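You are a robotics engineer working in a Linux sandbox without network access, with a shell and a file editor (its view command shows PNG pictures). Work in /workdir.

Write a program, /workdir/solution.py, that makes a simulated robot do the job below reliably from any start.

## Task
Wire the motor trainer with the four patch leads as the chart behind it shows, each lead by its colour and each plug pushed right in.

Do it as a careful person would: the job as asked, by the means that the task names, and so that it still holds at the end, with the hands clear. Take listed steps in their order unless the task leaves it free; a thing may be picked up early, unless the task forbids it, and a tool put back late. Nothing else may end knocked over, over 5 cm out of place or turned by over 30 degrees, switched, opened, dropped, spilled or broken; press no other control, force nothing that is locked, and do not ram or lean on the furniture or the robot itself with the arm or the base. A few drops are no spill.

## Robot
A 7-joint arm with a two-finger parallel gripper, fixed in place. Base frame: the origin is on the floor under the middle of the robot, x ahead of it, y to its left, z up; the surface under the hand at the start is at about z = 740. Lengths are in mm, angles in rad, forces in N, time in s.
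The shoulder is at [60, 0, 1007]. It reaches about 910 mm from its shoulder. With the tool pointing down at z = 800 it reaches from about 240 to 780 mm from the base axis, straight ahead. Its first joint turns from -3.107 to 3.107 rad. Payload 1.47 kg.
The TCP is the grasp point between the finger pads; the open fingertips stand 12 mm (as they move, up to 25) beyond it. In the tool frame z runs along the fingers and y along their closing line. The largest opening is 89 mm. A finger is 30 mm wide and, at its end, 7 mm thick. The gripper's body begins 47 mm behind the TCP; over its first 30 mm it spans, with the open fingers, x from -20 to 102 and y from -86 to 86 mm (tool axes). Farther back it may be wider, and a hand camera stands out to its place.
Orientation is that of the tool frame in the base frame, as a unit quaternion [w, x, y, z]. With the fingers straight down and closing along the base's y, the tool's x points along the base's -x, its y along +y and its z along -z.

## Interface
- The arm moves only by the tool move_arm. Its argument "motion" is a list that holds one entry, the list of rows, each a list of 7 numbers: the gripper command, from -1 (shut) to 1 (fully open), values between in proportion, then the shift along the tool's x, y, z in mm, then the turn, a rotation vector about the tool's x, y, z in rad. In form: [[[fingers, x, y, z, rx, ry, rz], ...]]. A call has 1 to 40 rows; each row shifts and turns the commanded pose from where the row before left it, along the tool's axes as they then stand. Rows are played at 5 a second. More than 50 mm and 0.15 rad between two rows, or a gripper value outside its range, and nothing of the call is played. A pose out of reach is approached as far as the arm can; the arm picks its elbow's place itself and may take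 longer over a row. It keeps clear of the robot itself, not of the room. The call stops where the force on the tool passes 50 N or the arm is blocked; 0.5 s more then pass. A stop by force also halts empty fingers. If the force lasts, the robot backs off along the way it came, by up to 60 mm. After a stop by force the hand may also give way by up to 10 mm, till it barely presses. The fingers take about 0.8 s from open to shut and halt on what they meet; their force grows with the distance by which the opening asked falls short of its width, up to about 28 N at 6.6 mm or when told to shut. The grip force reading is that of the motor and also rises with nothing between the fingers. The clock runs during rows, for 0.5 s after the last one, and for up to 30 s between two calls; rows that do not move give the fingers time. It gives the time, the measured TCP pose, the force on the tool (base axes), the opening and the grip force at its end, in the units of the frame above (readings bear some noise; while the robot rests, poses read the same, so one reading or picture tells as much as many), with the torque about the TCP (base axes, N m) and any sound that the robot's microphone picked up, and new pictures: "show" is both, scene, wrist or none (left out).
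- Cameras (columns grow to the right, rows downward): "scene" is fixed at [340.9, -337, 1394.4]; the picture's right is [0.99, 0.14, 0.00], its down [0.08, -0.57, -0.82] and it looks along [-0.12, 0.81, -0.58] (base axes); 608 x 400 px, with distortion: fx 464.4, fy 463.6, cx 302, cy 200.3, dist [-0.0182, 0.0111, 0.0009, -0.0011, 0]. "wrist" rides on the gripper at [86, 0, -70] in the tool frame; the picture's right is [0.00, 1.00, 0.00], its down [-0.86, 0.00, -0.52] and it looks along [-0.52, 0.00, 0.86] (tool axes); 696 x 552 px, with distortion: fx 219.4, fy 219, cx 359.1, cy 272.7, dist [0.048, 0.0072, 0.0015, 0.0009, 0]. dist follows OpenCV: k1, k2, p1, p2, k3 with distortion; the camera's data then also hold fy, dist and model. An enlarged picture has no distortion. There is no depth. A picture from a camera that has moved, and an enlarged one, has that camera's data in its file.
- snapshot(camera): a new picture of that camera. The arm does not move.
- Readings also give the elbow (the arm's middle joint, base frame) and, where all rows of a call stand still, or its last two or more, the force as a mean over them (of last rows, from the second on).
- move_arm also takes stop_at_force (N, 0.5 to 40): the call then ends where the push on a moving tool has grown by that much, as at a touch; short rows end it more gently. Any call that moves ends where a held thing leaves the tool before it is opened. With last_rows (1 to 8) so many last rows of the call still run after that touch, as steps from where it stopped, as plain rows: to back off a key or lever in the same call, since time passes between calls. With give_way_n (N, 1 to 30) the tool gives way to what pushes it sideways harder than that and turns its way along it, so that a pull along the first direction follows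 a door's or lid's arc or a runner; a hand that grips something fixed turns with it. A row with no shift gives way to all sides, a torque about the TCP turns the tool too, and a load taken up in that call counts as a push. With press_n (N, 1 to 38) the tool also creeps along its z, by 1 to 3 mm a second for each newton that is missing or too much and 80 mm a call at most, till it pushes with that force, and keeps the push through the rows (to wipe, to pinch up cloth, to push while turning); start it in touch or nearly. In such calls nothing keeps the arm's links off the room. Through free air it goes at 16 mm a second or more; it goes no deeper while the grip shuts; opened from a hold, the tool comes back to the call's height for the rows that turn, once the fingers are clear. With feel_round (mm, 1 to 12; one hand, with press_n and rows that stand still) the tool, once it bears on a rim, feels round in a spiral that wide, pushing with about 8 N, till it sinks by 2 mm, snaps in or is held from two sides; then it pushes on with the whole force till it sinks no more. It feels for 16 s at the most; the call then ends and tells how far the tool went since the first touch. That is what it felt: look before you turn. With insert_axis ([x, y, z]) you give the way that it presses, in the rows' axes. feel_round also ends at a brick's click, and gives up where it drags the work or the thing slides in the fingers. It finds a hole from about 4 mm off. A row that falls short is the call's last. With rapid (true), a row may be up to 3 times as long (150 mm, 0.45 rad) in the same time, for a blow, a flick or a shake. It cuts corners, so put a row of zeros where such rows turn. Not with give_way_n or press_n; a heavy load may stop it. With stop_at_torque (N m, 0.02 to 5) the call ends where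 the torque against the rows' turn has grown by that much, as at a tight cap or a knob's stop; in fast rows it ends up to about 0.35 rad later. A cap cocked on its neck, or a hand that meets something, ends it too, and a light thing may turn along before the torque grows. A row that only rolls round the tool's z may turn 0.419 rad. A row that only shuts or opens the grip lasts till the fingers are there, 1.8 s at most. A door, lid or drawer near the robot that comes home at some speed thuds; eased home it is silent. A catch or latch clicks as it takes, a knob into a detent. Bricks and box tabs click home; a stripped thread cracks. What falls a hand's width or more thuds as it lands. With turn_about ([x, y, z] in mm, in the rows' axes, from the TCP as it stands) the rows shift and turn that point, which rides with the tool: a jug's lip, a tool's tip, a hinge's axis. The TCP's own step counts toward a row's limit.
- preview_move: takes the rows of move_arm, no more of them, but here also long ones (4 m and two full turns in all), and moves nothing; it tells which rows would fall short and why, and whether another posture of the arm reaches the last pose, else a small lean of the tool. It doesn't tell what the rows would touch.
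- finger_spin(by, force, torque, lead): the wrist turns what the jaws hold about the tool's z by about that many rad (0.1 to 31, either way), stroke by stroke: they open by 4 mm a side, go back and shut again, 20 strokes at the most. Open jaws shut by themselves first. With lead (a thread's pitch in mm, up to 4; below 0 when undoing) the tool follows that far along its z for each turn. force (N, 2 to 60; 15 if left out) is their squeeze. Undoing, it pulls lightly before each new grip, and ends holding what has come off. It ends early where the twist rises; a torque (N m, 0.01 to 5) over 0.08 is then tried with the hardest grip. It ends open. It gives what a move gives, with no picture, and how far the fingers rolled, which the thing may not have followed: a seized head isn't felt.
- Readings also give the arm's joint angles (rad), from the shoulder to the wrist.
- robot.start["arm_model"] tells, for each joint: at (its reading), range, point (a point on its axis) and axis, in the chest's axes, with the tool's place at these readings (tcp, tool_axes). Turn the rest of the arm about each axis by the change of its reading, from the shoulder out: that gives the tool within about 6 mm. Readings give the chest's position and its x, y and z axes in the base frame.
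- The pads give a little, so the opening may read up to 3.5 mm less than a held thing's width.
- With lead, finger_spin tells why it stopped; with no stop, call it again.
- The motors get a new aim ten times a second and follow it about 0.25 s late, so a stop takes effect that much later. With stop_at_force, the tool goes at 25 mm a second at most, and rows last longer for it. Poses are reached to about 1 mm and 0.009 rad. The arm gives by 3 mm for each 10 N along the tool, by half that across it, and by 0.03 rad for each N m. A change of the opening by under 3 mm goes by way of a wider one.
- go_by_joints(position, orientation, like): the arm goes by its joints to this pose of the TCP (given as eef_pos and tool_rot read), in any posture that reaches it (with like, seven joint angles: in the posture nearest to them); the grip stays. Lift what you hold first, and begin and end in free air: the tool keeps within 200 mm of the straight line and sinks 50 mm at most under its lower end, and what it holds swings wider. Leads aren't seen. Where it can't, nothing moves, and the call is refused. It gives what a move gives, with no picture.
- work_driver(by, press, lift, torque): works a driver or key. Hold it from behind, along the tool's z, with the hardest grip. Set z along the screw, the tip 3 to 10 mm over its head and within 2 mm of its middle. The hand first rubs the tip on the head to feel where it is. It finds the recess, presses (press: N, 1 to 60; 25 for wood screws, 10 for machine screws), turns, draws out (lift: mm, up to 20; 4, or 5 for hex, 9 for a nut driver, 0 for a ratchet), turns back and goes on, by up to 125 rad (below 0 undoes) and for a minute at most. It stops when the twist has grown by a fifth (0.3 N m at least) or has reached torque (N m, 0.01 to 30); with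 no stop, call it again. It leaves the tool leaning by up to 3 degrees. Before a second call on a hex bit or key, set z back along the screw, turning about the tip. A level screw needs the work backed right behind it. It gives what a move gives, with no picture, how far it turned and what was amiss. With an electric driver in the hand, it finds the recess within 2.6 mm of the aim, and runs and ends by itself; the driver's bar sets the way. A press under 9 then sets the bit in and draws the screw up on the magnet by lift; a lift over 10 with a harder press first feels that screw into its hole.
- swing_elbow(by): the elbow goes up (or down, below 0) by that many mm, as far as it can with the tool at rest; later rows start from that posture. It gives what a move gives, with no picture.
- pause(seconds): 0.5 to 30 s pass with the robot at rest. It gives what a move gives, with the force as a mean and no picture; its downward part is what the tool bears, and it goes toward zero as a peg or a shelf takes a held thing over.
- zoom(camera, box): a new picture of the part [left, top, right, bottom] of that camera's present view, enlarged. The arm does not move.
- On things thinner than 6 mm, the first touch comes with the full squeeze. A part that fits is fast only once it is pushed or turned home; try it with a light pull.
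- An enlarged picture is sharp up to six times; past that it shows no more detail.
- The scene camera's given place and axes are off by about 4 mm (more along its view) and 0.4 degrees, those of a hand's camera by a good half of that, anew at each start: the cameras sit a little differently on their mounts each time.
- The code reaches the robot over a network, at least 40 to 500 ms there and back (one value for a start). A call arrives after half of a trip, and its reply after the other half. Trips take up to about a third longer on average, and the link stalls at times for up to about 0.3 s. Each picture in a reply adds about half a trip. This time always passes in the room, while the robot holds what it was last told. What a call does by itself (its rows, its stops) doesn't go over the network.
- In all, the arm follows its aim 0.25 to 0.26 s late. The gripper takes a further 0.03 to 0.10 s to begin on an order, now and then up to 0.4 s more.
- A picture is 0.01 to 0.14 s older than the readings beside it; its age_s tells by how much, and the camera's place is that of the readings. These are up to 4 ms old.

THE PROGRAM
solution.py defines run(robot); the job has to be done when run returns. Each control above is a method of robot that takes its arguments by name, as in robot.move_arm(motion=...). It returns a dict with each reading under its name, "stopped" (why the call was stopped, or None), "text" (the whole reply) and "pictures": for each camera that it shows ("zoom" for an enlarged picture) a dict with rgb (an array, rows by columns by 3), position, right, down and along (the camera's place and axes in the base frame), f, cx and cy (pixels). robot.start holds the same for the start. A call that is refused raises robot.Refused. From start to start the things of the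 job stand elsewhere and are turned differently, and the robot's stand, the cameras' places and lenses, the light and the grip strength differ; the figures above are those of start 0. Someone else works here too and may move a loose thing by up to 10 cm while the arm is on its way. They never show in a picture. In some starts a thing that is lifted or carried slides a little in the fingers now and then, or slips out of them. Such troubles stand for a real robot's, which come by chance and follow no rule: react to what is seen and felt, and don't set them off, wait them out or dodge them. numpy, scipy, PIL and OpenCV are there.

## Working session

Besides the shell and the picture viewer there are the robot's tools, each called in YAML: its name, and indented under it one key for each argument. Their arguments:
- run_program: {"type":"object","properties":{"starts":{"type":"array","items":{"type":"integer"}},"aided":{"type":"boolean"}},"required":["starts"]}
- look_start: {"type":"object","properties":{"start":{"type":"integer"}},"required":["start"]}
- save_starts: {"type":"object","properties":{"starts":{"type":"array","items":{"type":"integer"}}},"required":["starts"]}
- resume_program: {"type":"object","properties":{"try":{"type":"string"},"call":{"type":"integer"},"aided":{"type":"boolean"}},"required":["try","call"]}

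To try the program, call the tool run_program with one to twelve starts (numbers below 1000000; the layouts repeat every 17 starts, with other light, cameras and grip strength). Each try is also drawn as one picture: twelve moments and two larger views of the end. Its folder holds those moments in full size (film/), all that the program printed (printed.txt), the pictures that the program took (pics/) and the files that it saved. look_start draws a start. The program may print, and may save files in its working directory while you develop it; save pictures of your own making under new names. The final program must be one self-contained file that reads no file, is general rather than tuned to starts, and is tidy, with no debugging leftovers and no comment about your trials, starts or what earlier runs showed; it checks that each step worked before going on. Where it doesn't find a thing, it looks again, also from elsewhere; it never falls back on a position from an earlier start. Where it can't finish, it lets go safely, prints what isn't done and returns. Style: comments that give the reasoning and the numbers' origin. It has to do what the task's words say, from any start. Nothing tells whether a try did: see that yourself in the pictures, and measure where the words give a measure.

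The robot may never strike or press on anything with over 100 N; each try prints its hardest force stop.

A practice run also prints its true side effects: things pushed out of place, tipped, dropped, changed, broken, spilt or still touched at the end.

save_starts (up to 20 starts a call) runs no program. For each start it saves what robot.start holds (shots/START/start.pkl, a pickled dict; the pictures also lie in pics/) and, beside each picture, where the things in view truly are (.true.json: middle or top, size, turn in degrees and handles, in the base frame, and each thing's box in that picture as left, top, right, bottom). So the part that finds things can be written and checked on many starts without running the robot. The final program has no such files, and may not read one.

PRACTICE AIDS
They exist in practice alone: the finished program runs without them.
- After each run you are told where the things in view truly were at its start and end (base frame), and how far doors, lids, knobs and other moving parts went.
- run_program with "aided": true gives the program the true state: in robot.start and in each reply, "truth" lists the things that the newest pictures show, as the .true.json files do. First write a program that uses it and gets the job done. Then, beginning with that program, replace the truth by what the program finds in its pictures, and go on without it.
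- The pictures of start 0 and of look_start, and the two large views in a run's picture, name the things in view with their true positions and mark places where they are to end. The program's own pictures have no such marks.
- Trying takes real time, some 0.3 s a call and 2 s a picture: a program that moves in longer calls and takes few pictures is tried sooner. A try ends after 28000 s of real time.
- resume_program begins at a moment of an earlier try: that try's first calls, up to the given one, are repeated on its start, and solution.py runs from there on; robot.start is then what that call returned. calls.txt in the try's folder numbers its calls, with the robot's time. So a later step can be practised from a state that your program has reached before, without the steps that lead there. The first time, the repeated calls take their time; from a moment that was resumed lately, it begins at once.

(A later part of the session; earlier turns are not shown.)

View /workdir/tmp/scene0.png

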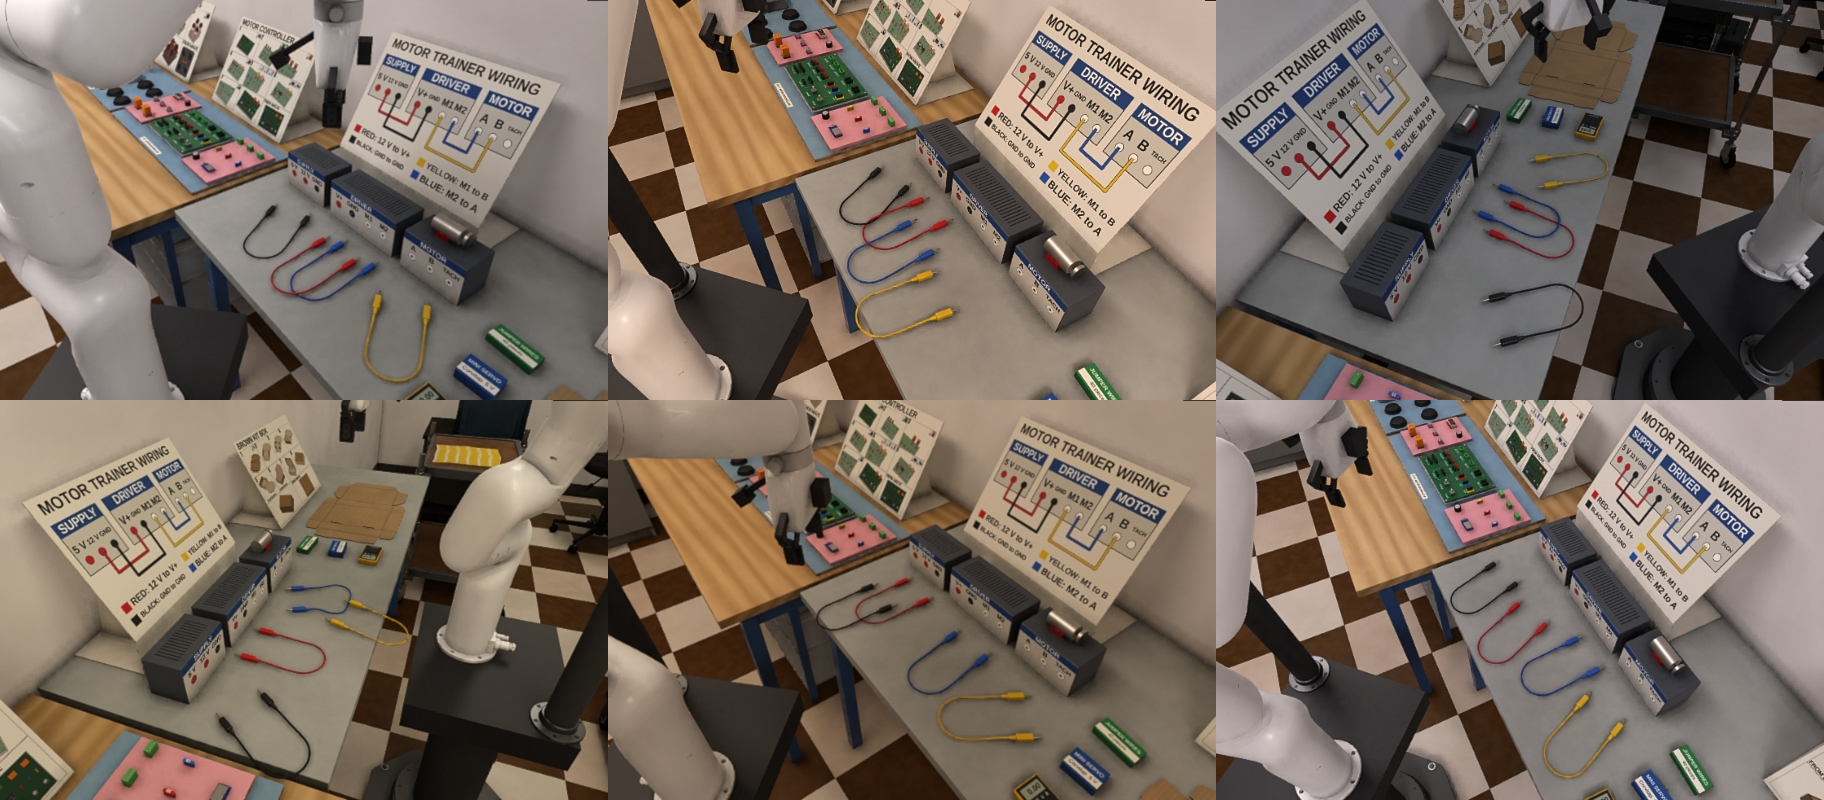

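View /workdir/tmp/scene1.png

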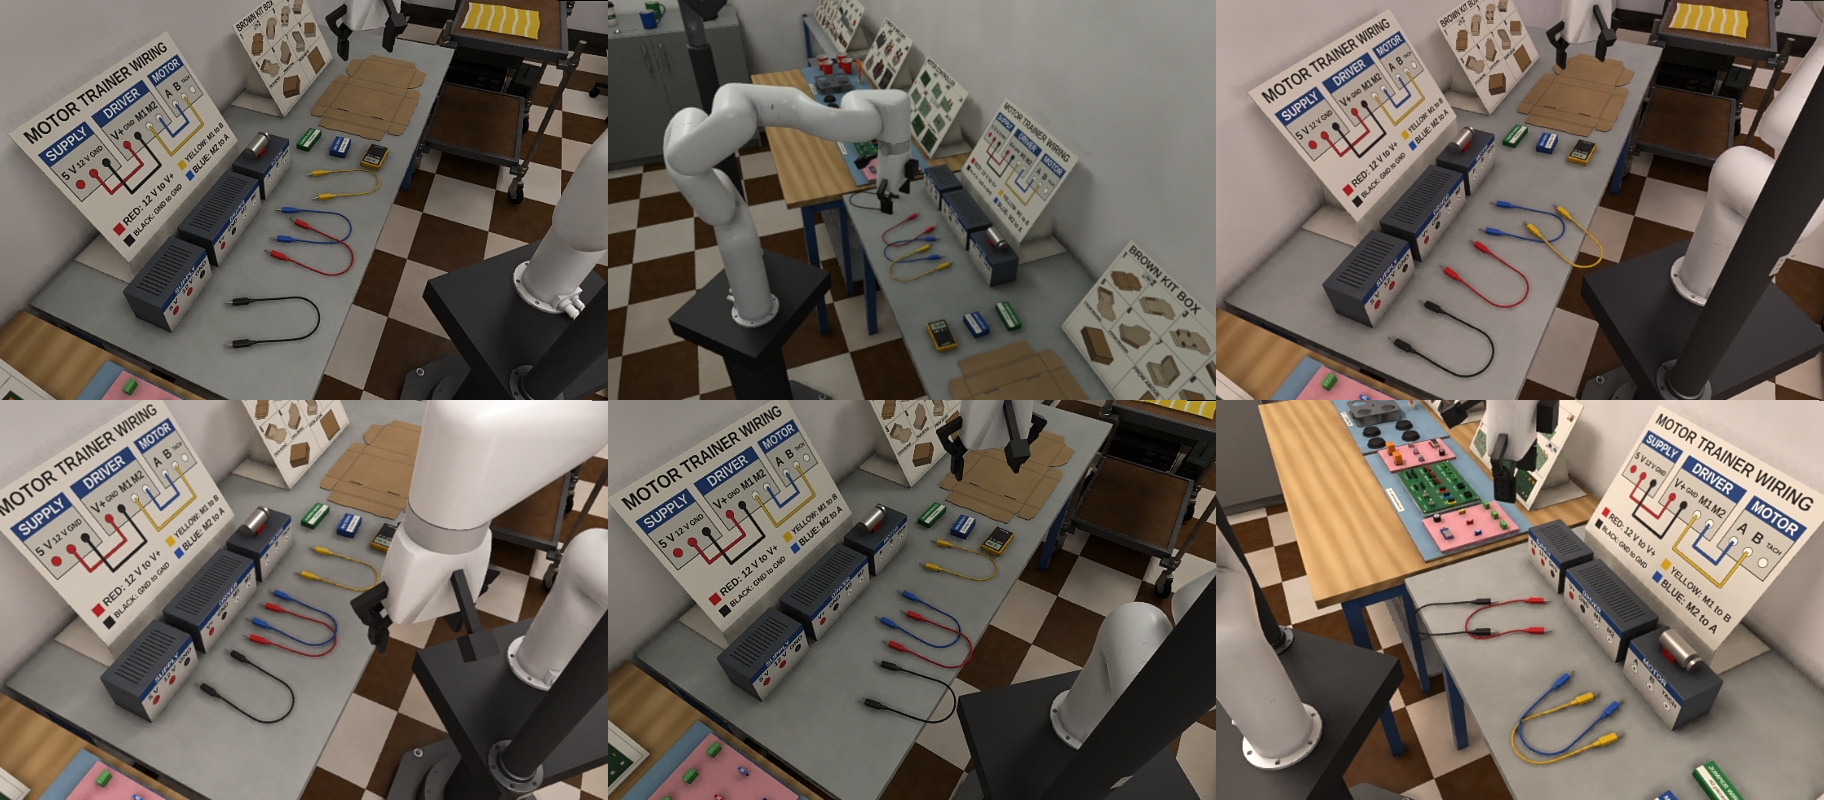

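View /workdir/tmp/scene2.png

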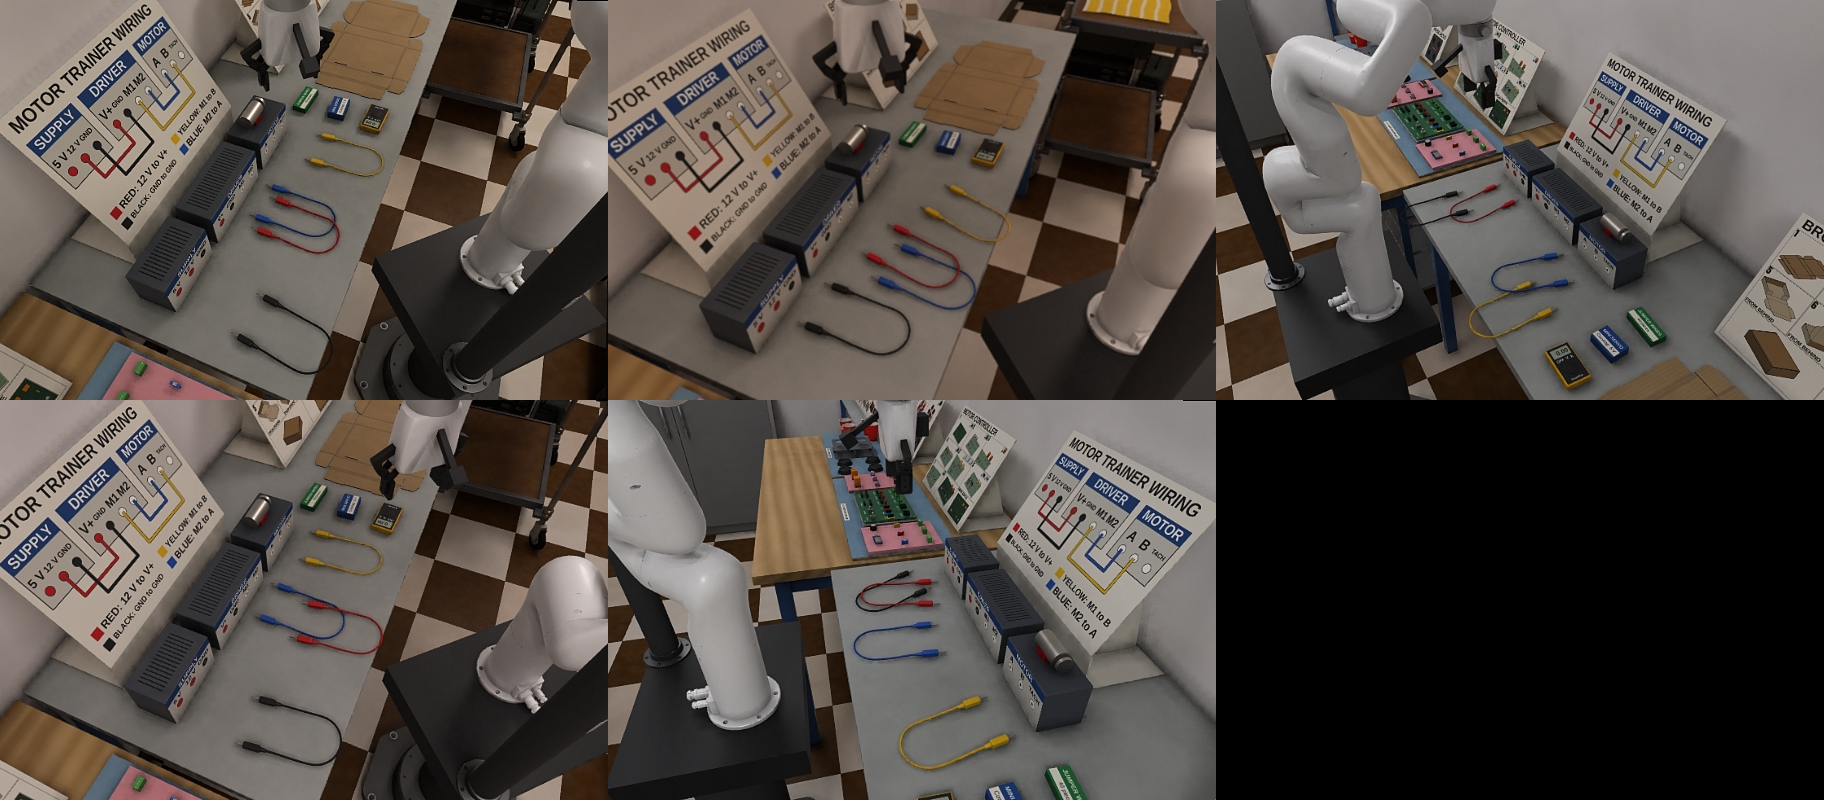

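```bash
cd /workdir; cat > lib0.py <<'EOF'
import numpy as np, cv2, pickle, time
from scipy.spatial.transform import Rotation as Rot

def quat_R(q): return Rot.from_quat([q[1],q[2],q[3],q[0]]).as_matrix()
def down(yaw, pitch=0.0):
    # tool -x along heading yaw; pitch>0 leans the fingertips toward the heading
    return (Rot.from_euler('z',yaw)*Rot.from_euler('y',-pitch)).as_matrix()@np.diag([-1.,1,-1])
class Arm:
    def __init__(s,robot):
        s.r=robot; s.last=robot.start; s.g=1.0; s.log=[]
    @property
    def p(s): return np.array(s.last['eef_pos'],float)
    @property
    def R(s): return quat_R(s.last['tool_rot'])
    def rows(s,p,R,step=40,p0=None,R0=None):
        p0=s.p if p0 is None else p0; R0=s.R if R0 is None else R0
        rv=Rot.from_matrix(R0.T@R).as_rotvec(); d=np.array(p,float)-p0
        n=int(max(1,np.ceil(np.linalg.norm(d)/step),np.ceil(np.linalg.norm(rv)/0.13)))
        out=[];Rc=R0
        for i in range(n):
            out.append([s.g]+list(map(float,Rc.T@d/n))+list(map(float,rv/n))); Rc=Rc@Rot.from_rotvec(rv/n).as_matrix()
        return out
    def do(s,rows,**k):
        s.last=s.r.move_arm(motion=[rows],**k); s.log.append(s.last)
        print(s.last['text'].replace('\n',' | ')); return s.last
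    def go(s,p,R=None,step=40,**k):
        R=s.R if R is None else R
        print('GO',np.round(p,1))
        return s.do(s.rows(p,R,step)+[[s.g,0,0,0,0,0,0]],**k)
    def grip(s,g,**k):
        s.g=g; return s.do([[g,0,0,0,0,0,0]]*2,**k)
    def zoom(s,box,cam='wrist'):
        z=s.r.zoom(camera=cam,box=[int(b) for b in box]); s.log.append(z)
        print('ZOOM',{k:(v if k!='rgb' else v.shape) for k,v in z['pictures']['zoom'].items()}, [k for k in z])
        return z
EOF
cat lib0.py > solution.py; cat >> solution.py <<'EOF'
def run(robot):
    a=Arm(robot)
    y=np.radians(44)
    a.go([260,400,950],down(y),show='both')
    a.go([240,520,850],down(y),show='both')
    a.zoom([240,180,480,370])
    a.go([240,520,850],down(y,0.5),show='both')
    a.zoom([240,120,480,310])
    a.go([340,430,850],down(y,0.5),show='both')
    a.zoom([240,120,480,310])
    a.go([440,310,850],down(y,0.5),show='both')
    a.zoom([240,120,480,310])
    a.go([440,310,850],down(y,0.0),show='both')
    y=np.radians(72)
    a.go([233,502,850],down(y),show='both')
    a.grip(-0.3)
    a.go([233,502,790],down(y),show='both')
    a.zoom([260,230,460,390])
    a.go([233,502,755],down(y),step=3,stop_at_force=5,show='both')
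    a.go(a.p+[0,0,3])
    a.grip(-1,show='both')
    a.zoom([260,250,460,410])
    a.go(a.p+[0,0,50],show='both')
    a.zoom([260,250,460,410])
    a.zoom([220,120,400,260],'scene')
    a.go(a.p+[0,0,100],show='both')
    a.zoom([220,80,430,260],'scene')
    a.grip(0,show='both')
EOF
```

```text
(no output)
```

run_program:
  starts: [0]
  aided: true

```text
start 0: the program ran to its end; ended at 36 s after 24 calls; force stops 0; side effects: none; picture: runs/003_start0/film.png
truly, at the start (base frame, mm): red patch lead middle [241.0, 325.0, 744.0]; red patch plug middle [275.0, 430.0, 746.0], turned -42.0 degrees; red patch plug middle [342.0, 370.0, 746.0], turned -42.0 degrees; black patch lead middle [159.0, 420.0, 743.0]; black patch plug middle [148.0, 530.0, 746.0], turned -18.0 degrees; black patch plug middle [233.0, 502.0, 746.0], turned -18.0 degrees; yellow patch lead middle [427.0, 168.0, 743.0]; yellow patch plug middle [398.0, 275.0, 746.0], turned -9.0 degrees; yellow patch plug middle [487.0, 261.0, 746.0], turned -9.0 degrees; blue patch lead middle [281.0, 317.0, 743.0]; blue patch plug middle [314.0, 423.0, 746.0], turned -42.0 degrees; blue patch plug middle [382.0, 363.0, 746.0], turned -42.0 degrees; wiring chart middle [504.0, 628.0, 915.0], turned -46.0 degrees
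truly, at the end (base frame, mm): red patch lead middle [241.0, 325.0, 744.0]; red patch plug middle [275.0, 430.0, 746.0], turned -43.0 degrees; red patch plug middle [342.0, 370.0, 746.0], turned -42.0 degrees; black patch lead middle [203.0, 423.0, 746.0]; black patch plug middle [149.0, 530.0, 746.0], turned 9.0 degrees; black patch plug middle [239.0, 516.0, 746.0], turned 10.0 degrees; yellow patch lead middle [427.0, 168.0, 743.0]; yellow patch plug middle [398.0, 275.0, 746.0], turned -9.0 degrees; yellow patch plug middle [487.0, 261.0, 746.0], turned -9.0 degrees; blue patch lead middle [281.0, 317.0, 743.0]; blue patch plug middle [314.0, 423.0, 746.0], turned -42.0 degrees; blue patch plug middle [382.0, 363.0, 746.0], turned -42.0 degrees; wiring chart middle [504.0, 628.0, 915.0], turned -46.0 degrees; blue fuse middle [27.0, 694.0, 762.0], turned -45.0 degrees; terminal plug middle [77.0, 743.0, 765.0], turned -45.0 degrees; processor module middle [-48.0, 670.0, 761.0], turned -45.0 degrees
truth', 'pictures']
GO [233.5 501.8 817. ]
t: 30.5 | eef_pos: [232.2, 502.1, 818.5] | tool_rot: [0.002, -0.586, 0.811, 0.004] | contact_force: [0.2, 0.2, -0.7] | torque: [0.01, -0.01, 0.0] | finger_gap: 12.2 | grasp_force: 27.4 | joint angles: [0.421, 0.597, 0.908, 1.955, -0.607, 0.881, -2.745] | elbow: [218.5, 115.4, 1230.8] | joints allow a turn about the tool's z of: [6.283, -0.524] | chest position: [0.1, 0.0, 1007.1] | chest axes: [[1.0, 0.0, 0.0], [0.0, 1.0, 0.0], [0.0, 0.0, 1.0]]
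ZOOM {'position': array([206.1, 421.2, 887.5]), 'right': array([-0.949 ,  0.3153,  0.0022]), 'down': array([0.27  , 0.8089, 0.5222]), 'along': array([ 0.1629,  0.4961, -0.8528]), 'f': 765.8, 'cx': 345.3, 'cy': 79.2, 'age_s': 0.12, 'rgb': (549, 696, 3)} ['stopped', 'text', '3.49 times; it has an f, cx and cy of its own', 'truth', 'pictures']
ZOOM {'position': array([ 340.9, -337. , 1394.4]), 'right': array([0.9898, 0.1422, 0.    ]), 'down': array([ 0.0822, -0.5721, -0.8161]), 'along': array([-0.1161,  0.8078, -0.5779]), 'f': 1311.7, 'cx': 281.0, 'cy': 227.7, 'age_s': 0.125, 'rgb': (397, 608, 3)} ['stopped', 'text', '2.82 times; it has an f, cx and cy of its own', 'truth', 'pictures']
GO [232.2 502.1 918.5]
t: 33.4 | eef_pos: [231.9, 502.0, 919.7] | tool_rot: [0.002, -0.586, 0.811, 0.004] | contact_force: [-0.4, 0.9, 0.2] | torque: [0.01, 0.0, 0.01] | finger_gap: 12.2 | grasp_force: 28.3 | joint angles: [0.311, 0.44, 1.063, 1.864, -0.431, 1.086, -2.854] | elbow: [187.0, 85.6, 1262.0] | joints allow a turn about the tool's z of: [6.109, -0.524] | chest position: [0.1, 0.0, 1007.1] | chest axes: [[1.0, 0.0, 0.0], [0.0, 1.0, 0.0], [0.0, 0.0, 1.0]]
ZOOM {'position': array([ 340.9, -337. , 1394.4]), 'right': array([0.9898, 0.1422, 0.    ]), 'down': array([ 0.0822, -0.5721, -0.8161]), 'along': array([-0.1161,  0.8078, -0.5779]), 'f': 1018.9, 'cx': 252.9, 'cy': 265.3, 'age_s': 0.11, 'rgb': (397, 608, 3)} ['stopped', 'text', '2.19 times; it has an f, cx and cy of its own', 'truth', 'pictures']
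t: 35.9 | eef_pos: [231.9, 501.8, 919.3] | tool_rot: [0.002, -0.586, 0.811, 0.004] | contact_force: [0.1, -1.1, -0.3] | mean force: [-0.01, -0.07, -0.22] | torque: [-0.03, 0.0, -0.02] | finger_gap: 44.0 | grasp_force: 0.1 | joint angles: [0.311, 0.442, 1.063, 1.866, -0.433, 1.086, -2.854] | elbow: [187.0, 85.6, 1262.0] | joints allow a turn about the tool's z of: [6.109, -0.524] | chest position: [0.1, 0.0, 1007.1] | chest axes: [[1.0, 0.0, 0.0], [0.0, 1.0, 0.0], [0.0, 0.0, 1.0]] | heard: thud
```

```bash
cd /workdir; ls runs/003_start0 runs/003_start0/pics; cat runs/003_start0/calls.txt | cut -c1-150; grep -v ZOOM runs/003_start0/printed.txt | sed 's/| chest.*//; s/| elbow[^|]*//; s/| torque[^|]*//'
```

```text
runs/003_start0:
calls.txt
film
film.png
pics
printed.txt
solution.py

runs/003_start0/pics:
000_scene.json
000_scene.png
000_wrist.json
000_wrist.png
001_scene.json
001_scene.png
001_wrist.json
001_wrist.png
002_scene.json
002_scene.png
002_wrist.json
002_wrist.png
003_zoom.json
003_zoom.png
004_scene.json
004_scene.png
004_wrist.json
004_wrist.png
005_zoom.json
005_zoom.png
006_scene.json
006_scene.png
006_wrist.json
006_wrist.png
007_zoom.json
007_zoom.png
008_scene.json
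008_scene.png
008_wrist.json
008_wrist.png
009_zoom.json
009_zoom.png
010_scene.json
010_scene.png
010_wrist.json
010_wrist.png
011_scene.json
011_scene.png
011_wrist.json
011_wrist.png
013_scene.json
013_scene.png
013_wrist.json
013_wrist.png
014_zoom.json
014_zoom.png
015_scene.json
015_scene.png
015_wrist.json
015_wrist.png
017_scene.json
017_scene.png
017_wrist.json
017_wrist.png
018_zoom.json
018_zoom.png
019_scene.json
019_scene.png
019_wrist.json
019_wrist.png
020_zoom.json
020_zoom.png
021_zoom.json
021_zoom.png
022_scene.json
022_scene.png
022_wrist.json
022_wrist.png
023_zoom.json
023_zoom.png
024_scene.json
024_scene.png
024_wrist.json
024_wrist.png
1 2.1 s move_arm
2 4.2 s move_arm
3 4.8 s zoom
4 6.8 s move_arm
5 7.5 s zoom
6 9.5 s move_arm
7 10.1 s zoom
8 12.3 s move_arm
9 12.9 s zoom
10 14.9 s move_arm
11 17.8 s move_arm
12 20.0 s move_arm
13 21.4 s move_arm
14 22.0 s zoom
15 25.1 s move_arm
16 26.6 s move_arm
17 28.2 s move_arm
18 28.9 s zoom
19 30.5 s move_arm
20 31.1 s zoom
21 31.6 s zoom
22 33.4 s move_arm
23 34.0 s zoom
24 35.9 s move_arm
GO [260 400 950]
t: 2.1 | eef_pos: [260.3, 399.4, 948.7] | tool_rot: [0.001, -0.375, 0.927, -0.002] | contact_force: [-0.1, -0.3, 0.1] | finger_gap: 89.0 | grasp_force: 0.0 | joint angles: [1.065, -0.054, 0.042, 2.157, -0.002, 1.042, -2.803] | joints allow a turn about the tool's z of: [5.76, -0.175] 
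GO [240 520 850]
t: 4.2 | eef_pos: [238.8, 521.6, 850.5] | tool_rot: [-0.001, -0.374, 0.928, 0.0] | contact_force: [0.3, -0.4, -0.2] | finger_gap: 89.0 | grasp_force: 0.1 | joint angles: [1.136, 0.401, 0.115, 1.864, -0.056, 0.88, -2.63] | joints allow a turn about the tool's z of: [6.283, -0.524] 
GO [240 520 850]
t: 6.8 | eef_pos: [240.5, 519.6, 851.1] | tool_rot: [0.23, -0.365, 0.897, 0.097] | contact_force: [0.2, -0.4, 0.2] | finger_gap: 89.0 | grasp_force: 0.2 | joint angles: [1.456, 0.243, -0.225, 2.26, -0.73, 0.248, -1.99] | joints allow a turn about the tool's z of: [6.283, -1.222] 
GO [340 430 850]
t: 9.5 | eef_pos: [340.0, 428.9, 848.5] | tool_rot: [0.229, -0.362, 0.899, 0.092] | contact_force: [-1.0, -0.2, 0.0] | finger_gap: 89.0 | grasp_force: 0.0 | joint angles: [1.18, 0.147, -0.244, 2.44, -0.656, 0.086, -2.32] | joints allow a turn about the tool's z of: [6.283, -0.873] 
GO [440 310 850]
t: 12.3 | eef_pos: [440.1, 309.3, 851.8] | tool_rot: [0.23, -0.363, 0.899, 0.091] | contact_force: [0.1, 0.3, -0.3] | finger_gap: 89.0 | grasp_force: 0.1 | joint angles: [-0.188, 0.11, 0.812, 2.564, -0.255, 0.01, -3.054] | joints allow a turn about the tool's z of: [6.283, -0.698] 
GO [440 310 850]
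t: 14.9 | eef_pos: [440.2, 310.7, 849.9] | tool_rot: [0.0, -0.372, 0.928, 0.0] | contact_force: [0.3, -0.8, -0.6] | finger_gap: 89.0 | grasp_force: 0.1 | joint angles: [-0.143, 0.34, 0.869, 2.112, -0.349, 0.836, -2.969] | joints allow a turn about the tool's z of: [6.283, -0.524] 
GO [233 502 850]
t: 17.8 | eef_pos: [230.5, 500.9, 850.5] | tool_rot: [-0.002, -0.589, 0.808, -0.002] | contact_force: [1.0, 0.0, 0.7] | finger_gap: 89.0 | grasp_force: 0.1 | joint angles: [0.393, 0.541, 0.955, 1.932, -0.541, 0.955, -2.791] | joints allow a turn about the tool's z of: [6.283, -0.524] 
t: 20.0 | eef_pos: [230.8, 500.6, 850.2] | tool_rot: [-0.002, -0.589, 0.808, -0.001] | contact_force: [-0.3, 0.5, -0.3] | mean force: [0.03, -0.1, 0.22] | finger_gap: 31.8 | grasp_force: 0.0 | joint angles: [0.393, 0.541, 0.955, 1.934, -0.541, 0.953, -2.791] | joints allow a turn about the tool's z of: [6.283, -0.524] 
GO [233 502 790]
t: 21.4 | eef_pos: [233.9, 502.5, 790.9] | tool_rot: [-0.001, -0.589, 0.808, -0.001] | contact_force: [0.4, 0.2, -0.5] | finger_gap: 31.8 | grasp_force: 0.0 | joint angles: [0.464, 0.651, 0.853, 1.948, -0.656, 0.846, -2.726] | joints allow a turn about the tool's z of: [6.283, -0.524] 
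GO [233 502 755]
t: 25.1 | eef_pos: [232.5, 501.4, 765.1] | tool_rot: [0.001, -0.589, 0.808, 0.003] | contact_force: [-0.2, -0.1, 0.3] | finger_gap: 31.8 | grasp_force: 0.1 | joint angles: [0.489, 0.695, 0.81, 1.96, -0.707, 0.789, -2.693] | joints allow a turn about the tool's z of: [6.283, -0.524] 
GO [232.5 501.4 768.1]
t: 26.6 | eef_pos: [233.5, 501.8, 767.1] | tool_rot: [0.002, -0.589, 0.808, 0.003] | contact_force: [-0.8, -1.1, 0.3] | finger_gap: 31.8 | grasp_force: 0.0 | joint angles: [0.485, 0.691, 0.813, 1.96, -0.703, 0.792, -2.698] | joints allow a turn about the tool's z of: [6.283, -0.524] 
t: 28.2 | eef_pos: [233.5, 501.8, 767.0] | tool_rot: [0.002, -0.586, 0.811, 0.004] | contact_force: [-1.2, -0.5, -0.9] | mean force: [0.18, 0.15, -0.11] | finger_gap: 12.2 | grasp_force: 28.2 | joint angles: [0.487, 0.691, 0.813, 1.96, -0.702, 0.792, -2.69] | joints allow a turn about the tool's z of: [6.283, -0.524] 
GO [233.5 501.8 817. ]
t: 30.5 | eef_pos: [232.2, 502.1, 818.5] | tool_rot: [0.002, -0.586, 0.811, 0.004] | contact_force: [0.2, 0.2, -0.7] | finger_gap: 12.2 | grasp_force: 27.4 | joint angles: [0.421, 0.597, 0.908, 1.955, -0.607, 0.881, -2.745] | joints allow a turn about the tool's z of: [6.283, -0.524] 
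GO [232.2 502.1 918.5]
t: 33.4 | eef_pos: [231.9, 502.0, 919.7] | tool_rot: [0.002, -0.586, 0.811, 0.004] | contact_force: [-0.4, 0.9, 0.2] | finger_gap: 12.2 | grasp_force: 28.3 | joint angles: [0.311, 0.44, 1.063, 1.864, -0.431, 1.086, -2.854] | joints allow a turn about the tool's z of: [6.109, -0.524] 
t: 35.9 | eef_pos: [231.9, 501.8, 919.3] | tool_rot: [0.002, -0.586, 0.811, 0.004] | contact_force: [0.1, -1.1, -0.3] | mean force: [-0.01, -0.07, -0.22] | finger_gap: 44.0 | grasp_force: 0.1 | joint angles: [0.311, 0.442, 1.063, 1.866, -0.433, 1.086, -2.854] | joints allow a turn about the tool's z of: [6.109, -0.524] 
```

View /workdir/runs/003_start0/film.png

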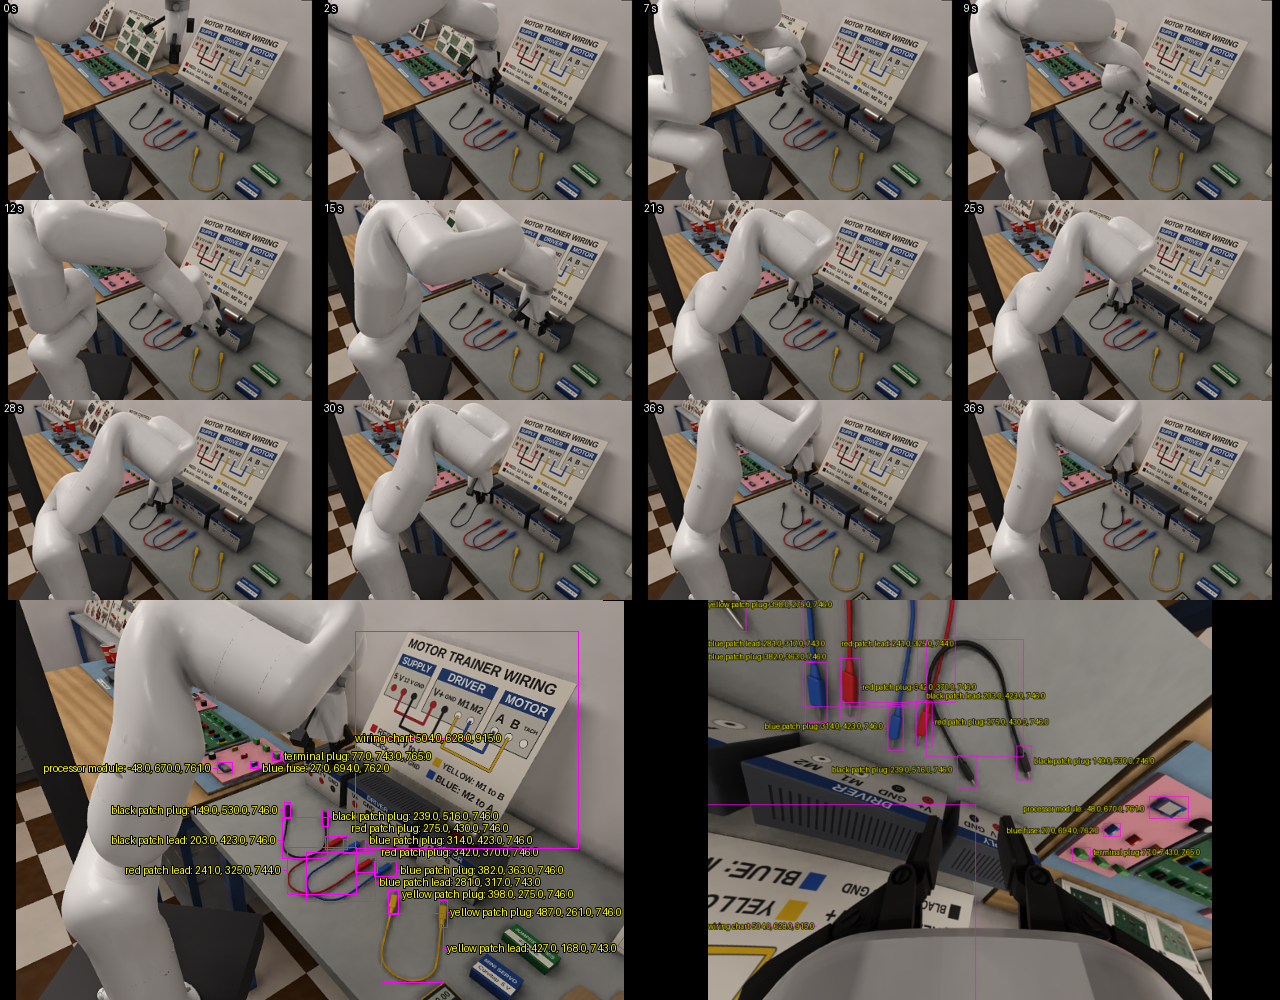

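```bash
cd /workdir; cat > mont.py <<'EOF'
import sys, cv2, numpy as np, os
# usage: mont.py out cols scale files...
out,cols,sc=sys.argv[1],int(sys.argv[2]),float(sys.argv[3])
fs=sys.argv[4:]
ims=[cv2.resize(cv2.imread(f),None,fx=sc,fy=sc,interpolation=cv2.INTER_AREA) for f in fs]
H=max(i.shape[0] for i in ims); W=max(i.shape[1] for i in ims)
rows=-(-len(ims)//cols)
M=np.zeros((rows*H,cols*W,3),np.uint8)
for j,(f,im) in enumerate(zip(fs,ims)):
    cv2.putText(im,os.path.basename(f)[:-4],(4,14),0,0.45,(0,255,0),1)
    M[(j//cols)*H:(j//cols)*H+im.shape[0],(j%cols)*W:(j%cols)*W+im.shape[1]]=im
cv2.imwrite(out,M)
EOF
cd runs/003_start0/pics; python3 /workdir/mont.py /workdir/tmp/a.png 3 0.9 001_wrist.png 004_wrist.png 005_zoom.png 006_wrist.png 007_zoom.png 009_zoom.png;  python3 /workdir/mont.py /workdir/tmp/b.png 3 0.9 013_wrist.png 014_zoom.png 017_wrist.png 018_zoom.png 019_wrist.png 021_zoom.png
```

```text
(no output)
```

View /workdir/tmp/a.png

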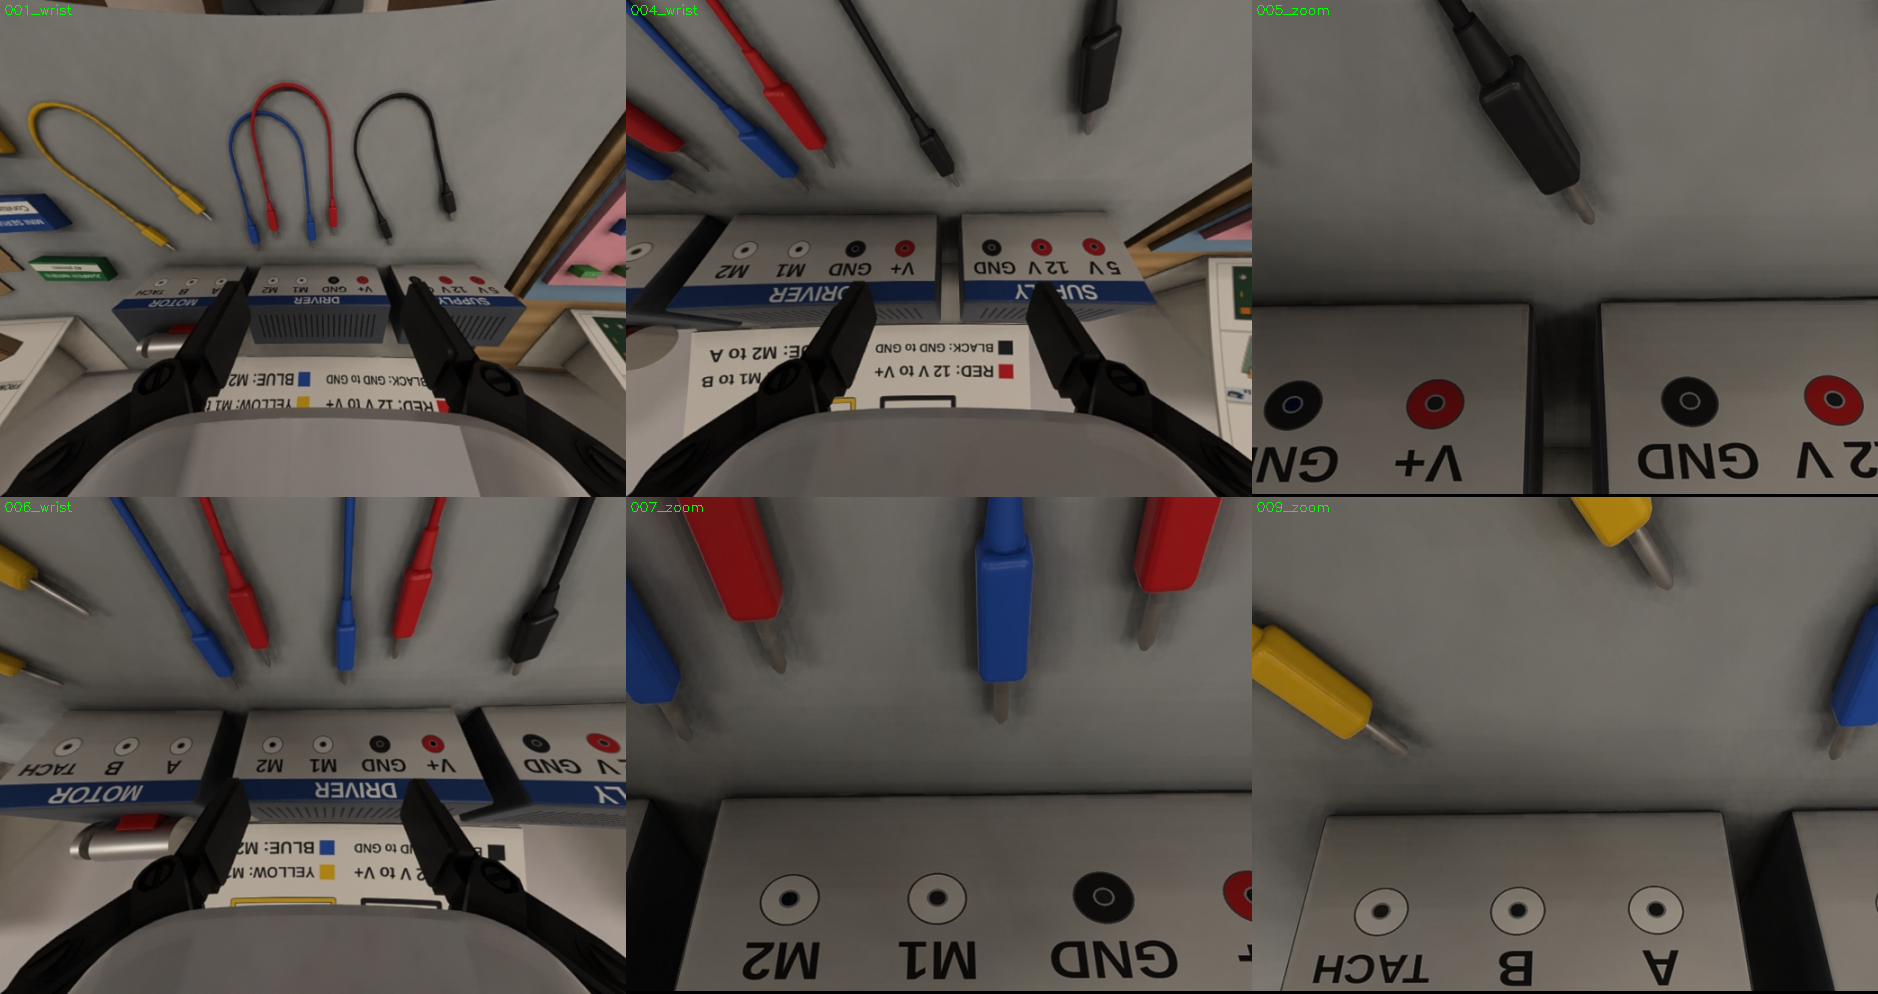

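View /workdir/tmp/b.png

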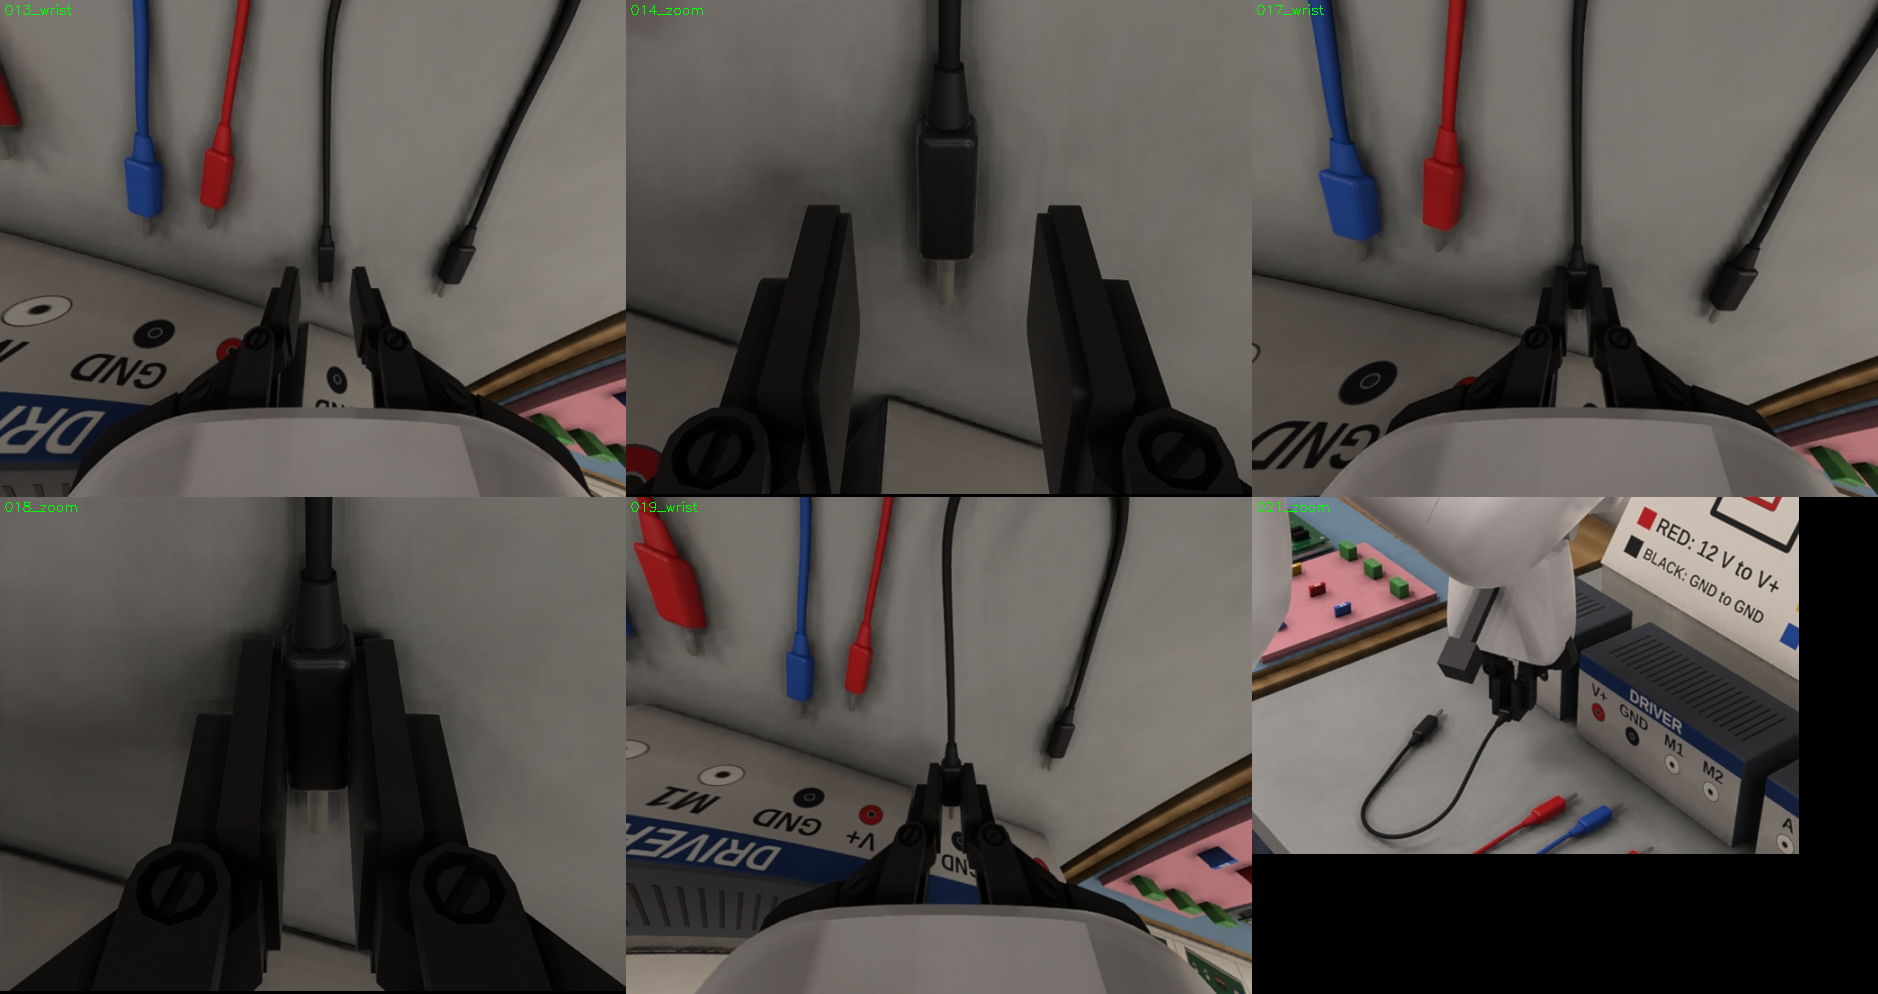

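```bash
cd /workdir; cat > geo.py <<'EOF'
import numpy as np, cv2, json
def load(f):
    d=json.load(open(f+'.json')); d={k:(np.array(v,float) if isinstance(v,list) else v) for k,v in d.items()}
    d['rgb']=cv2.imread(f+'.png')[...,::-1].copy(); return d
class View:
    def __init__(s,d):
        s.rgb=d['rgb']; s.c=np.array(d['position'],float)
        R=np.stack([d['right'],d['down'],d['along']],1); u,_,vt=np.linalg.svd(R); s.R=u@vt
        s.K=np.array([[d['f'],0,d['cx']],[0,d.get('fy',d['f']),d['cy']],[0,0,1]]); s.dist=np.array(d.get('dist',np.zeros(5)),float)
    def proj(s,P):
        Q=(np.asarray(P,float)-s.c)@s.R; z=np.maximum(Q[...,2],1e-6); x=Q[...,0]/z; y=Q[...,1]/z
        k1,k2,p1,p2,k3=s.dist; r=np.minimum(x*x+y*y,100); g=1+r*(k1+r*(k2+r*k3))
        return np.stack([s.K[0,0]*(x*g+2*p1*x*y+p2*(r+2*x*x))+s.K[0,2], s.K[1,1]*(y*g+p1*(r+2*y*y)+2*p2*x*y)+s.K[1,2]],-1)
    def ray(s,uv):
        n=cv2.undistortPointsIter(np.array(uv,float).reshape(-1,1,2),s.K,s.dist,None,None,(3,50,1e-6))[:,0]
        d=np.c_[n,np.ones(len(n))]@s.R.T; return (d/np.linalg.norm(d,axis=1,keepdims=True)).reshape(np.shape(uv)[:-1]+(3,))
    def warp(s,P):
        uv=s.proj(P).astype(np.float32); return cv2.remap(s.rgb,uv[...,0],uv[...,1],cv2.INTER_LINEAR)
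def tri(obs):
    A=np.zeros((3,3));b=np.zeros(3)
    for v,uv in obs:
        d=v.ray(uv); M=np.eye(3)-np.outer(d,d); A+=M; b+=M@v.c
    P=np.linalg.solve(A,b); return P,[np.round(v.proj(P)-uv,1) for v,uv in obs]
def grid(o,eu,ev,us,vs): return np.array(o)+us[None,:,None]*np.array(eu)+vs[:,None,None]*np.array(ev)
EOF
python3 - <<'EOF'
from geo import *
V=lambda n:View(load('runs/003_start0/pics/'+n))
v4,v6,v5,v7,v9=V('004_wrist'),V('006_wrist'),V('005_zoom'),V('007_zoom'),V('009_zoom')
f=lambda x,y,c,r:np.array([x-626*c,y-497*r])/0.9
print('V+',tri([(v5,f(1435,403,2,0)),(v6,f(433,743,0,1))]))
print('GND',tri([(v5,f(1292,404,2,0)),(v7,f(1103,896,1,1))]))
print('M1',tri([(v4,f(798,249,1,0)),(v7,f(937,898,1,1))]))
print('M2',tri([(v4,f(745,250,1,0)),(v7,f(789,899,1,1))]))
print('sGND',tri([(v5,f(1690,400,2,0)),(v6,f(536,743,0,1))]))
print('12',tri([(v5,f(1834,399,2,0)),(v6,f(603,742,0,1))]))
print('A',tri([(v9,f(1656,909,2,1)),(v6,f(181,746,0,1))]))
print('B',tri([(v9,f(1518,910,2,1)),(v6,f(126,746,0,1))]))
print('T',tri([(v9,f(1381,911,2,1)),(v6,f(67,747,0,1))]))
P,_=tri([(v5,f(1292,404,2,0)),(v7,f(1103,896,1,1))])
y=np.radians(44); eu=[np.sin(y),-np.cos(y),0]
G=grid([P[0],P[1],740],eu,[0,0,1],np.arange(-220,300,1/3),np.arange(110,-10,-1/3))
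cv2.imwrite('tmp/a.png',np.vstack([v.warp(G) for v in (V('001_wrist'),v4,v6,V('000_scene'))])[...,::-1])
y=np.radians(72); e=np.array([np.cos(y),np.sin(y),0]); n=np.array([np.sin(y),-np.cos(y),0])
ims=[]
for z in (752,746):
    G=grid([233,502,z],e,n,np.arange(-50,50,.1),np.arange(-15,15,.1)); im=V('014_zoom').warp(G); im=np.clip(im*2.,0,255).astype(np.uint8); im[:20,::50]=255; im[:40,::100]=255; ims.append(im)
cv2.imwrite('tmp/b.png',np.vstack(ims)[...,::-1])
EOF
```

```text
V+ (array([305.31879862, 526.24417044, 781.871523  ]), [array([-0. , -0.2]), array([0. , 0.1])])
GND (array([337.31275995, 494.34914899, 781.89031699]), [array([0. , 0.4]), array([-0. , -0.4])])
M1 (array([371.81862085, 458.3692191 , 782.52112262]), [array([0. , 0.4]), array([-0. , -1.1])])
M2 (array([404.31120719, 427.33148729, 782.07524073]), [array([0. , 0.2]), array([-0. , -0.5])])
sGND (array([248.98217818, 583.12714862, 781.83398126]), [array([0. , 0.9]), array([-0. , -0.3])])
12 (array([217.07182268, 614.66205394, 781.7362118 ]), [array([-0. , -0.3]), array([0. , 0.1])])
A (array([461.19833322, 371.23123929, 782.04272642]), [array([-0. ,  0.8]), array([ 0. , -0.3])])
B (array([492.60828272, 339.09570732, 782.01678098]), [array([ 0. , -0.1]), array([-0.,  0.])])
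T (array([524.41144017, 307.32660706, 782.14694876]), [array([-0. ,  0.3]), array([ 0. , -0.1])])
```

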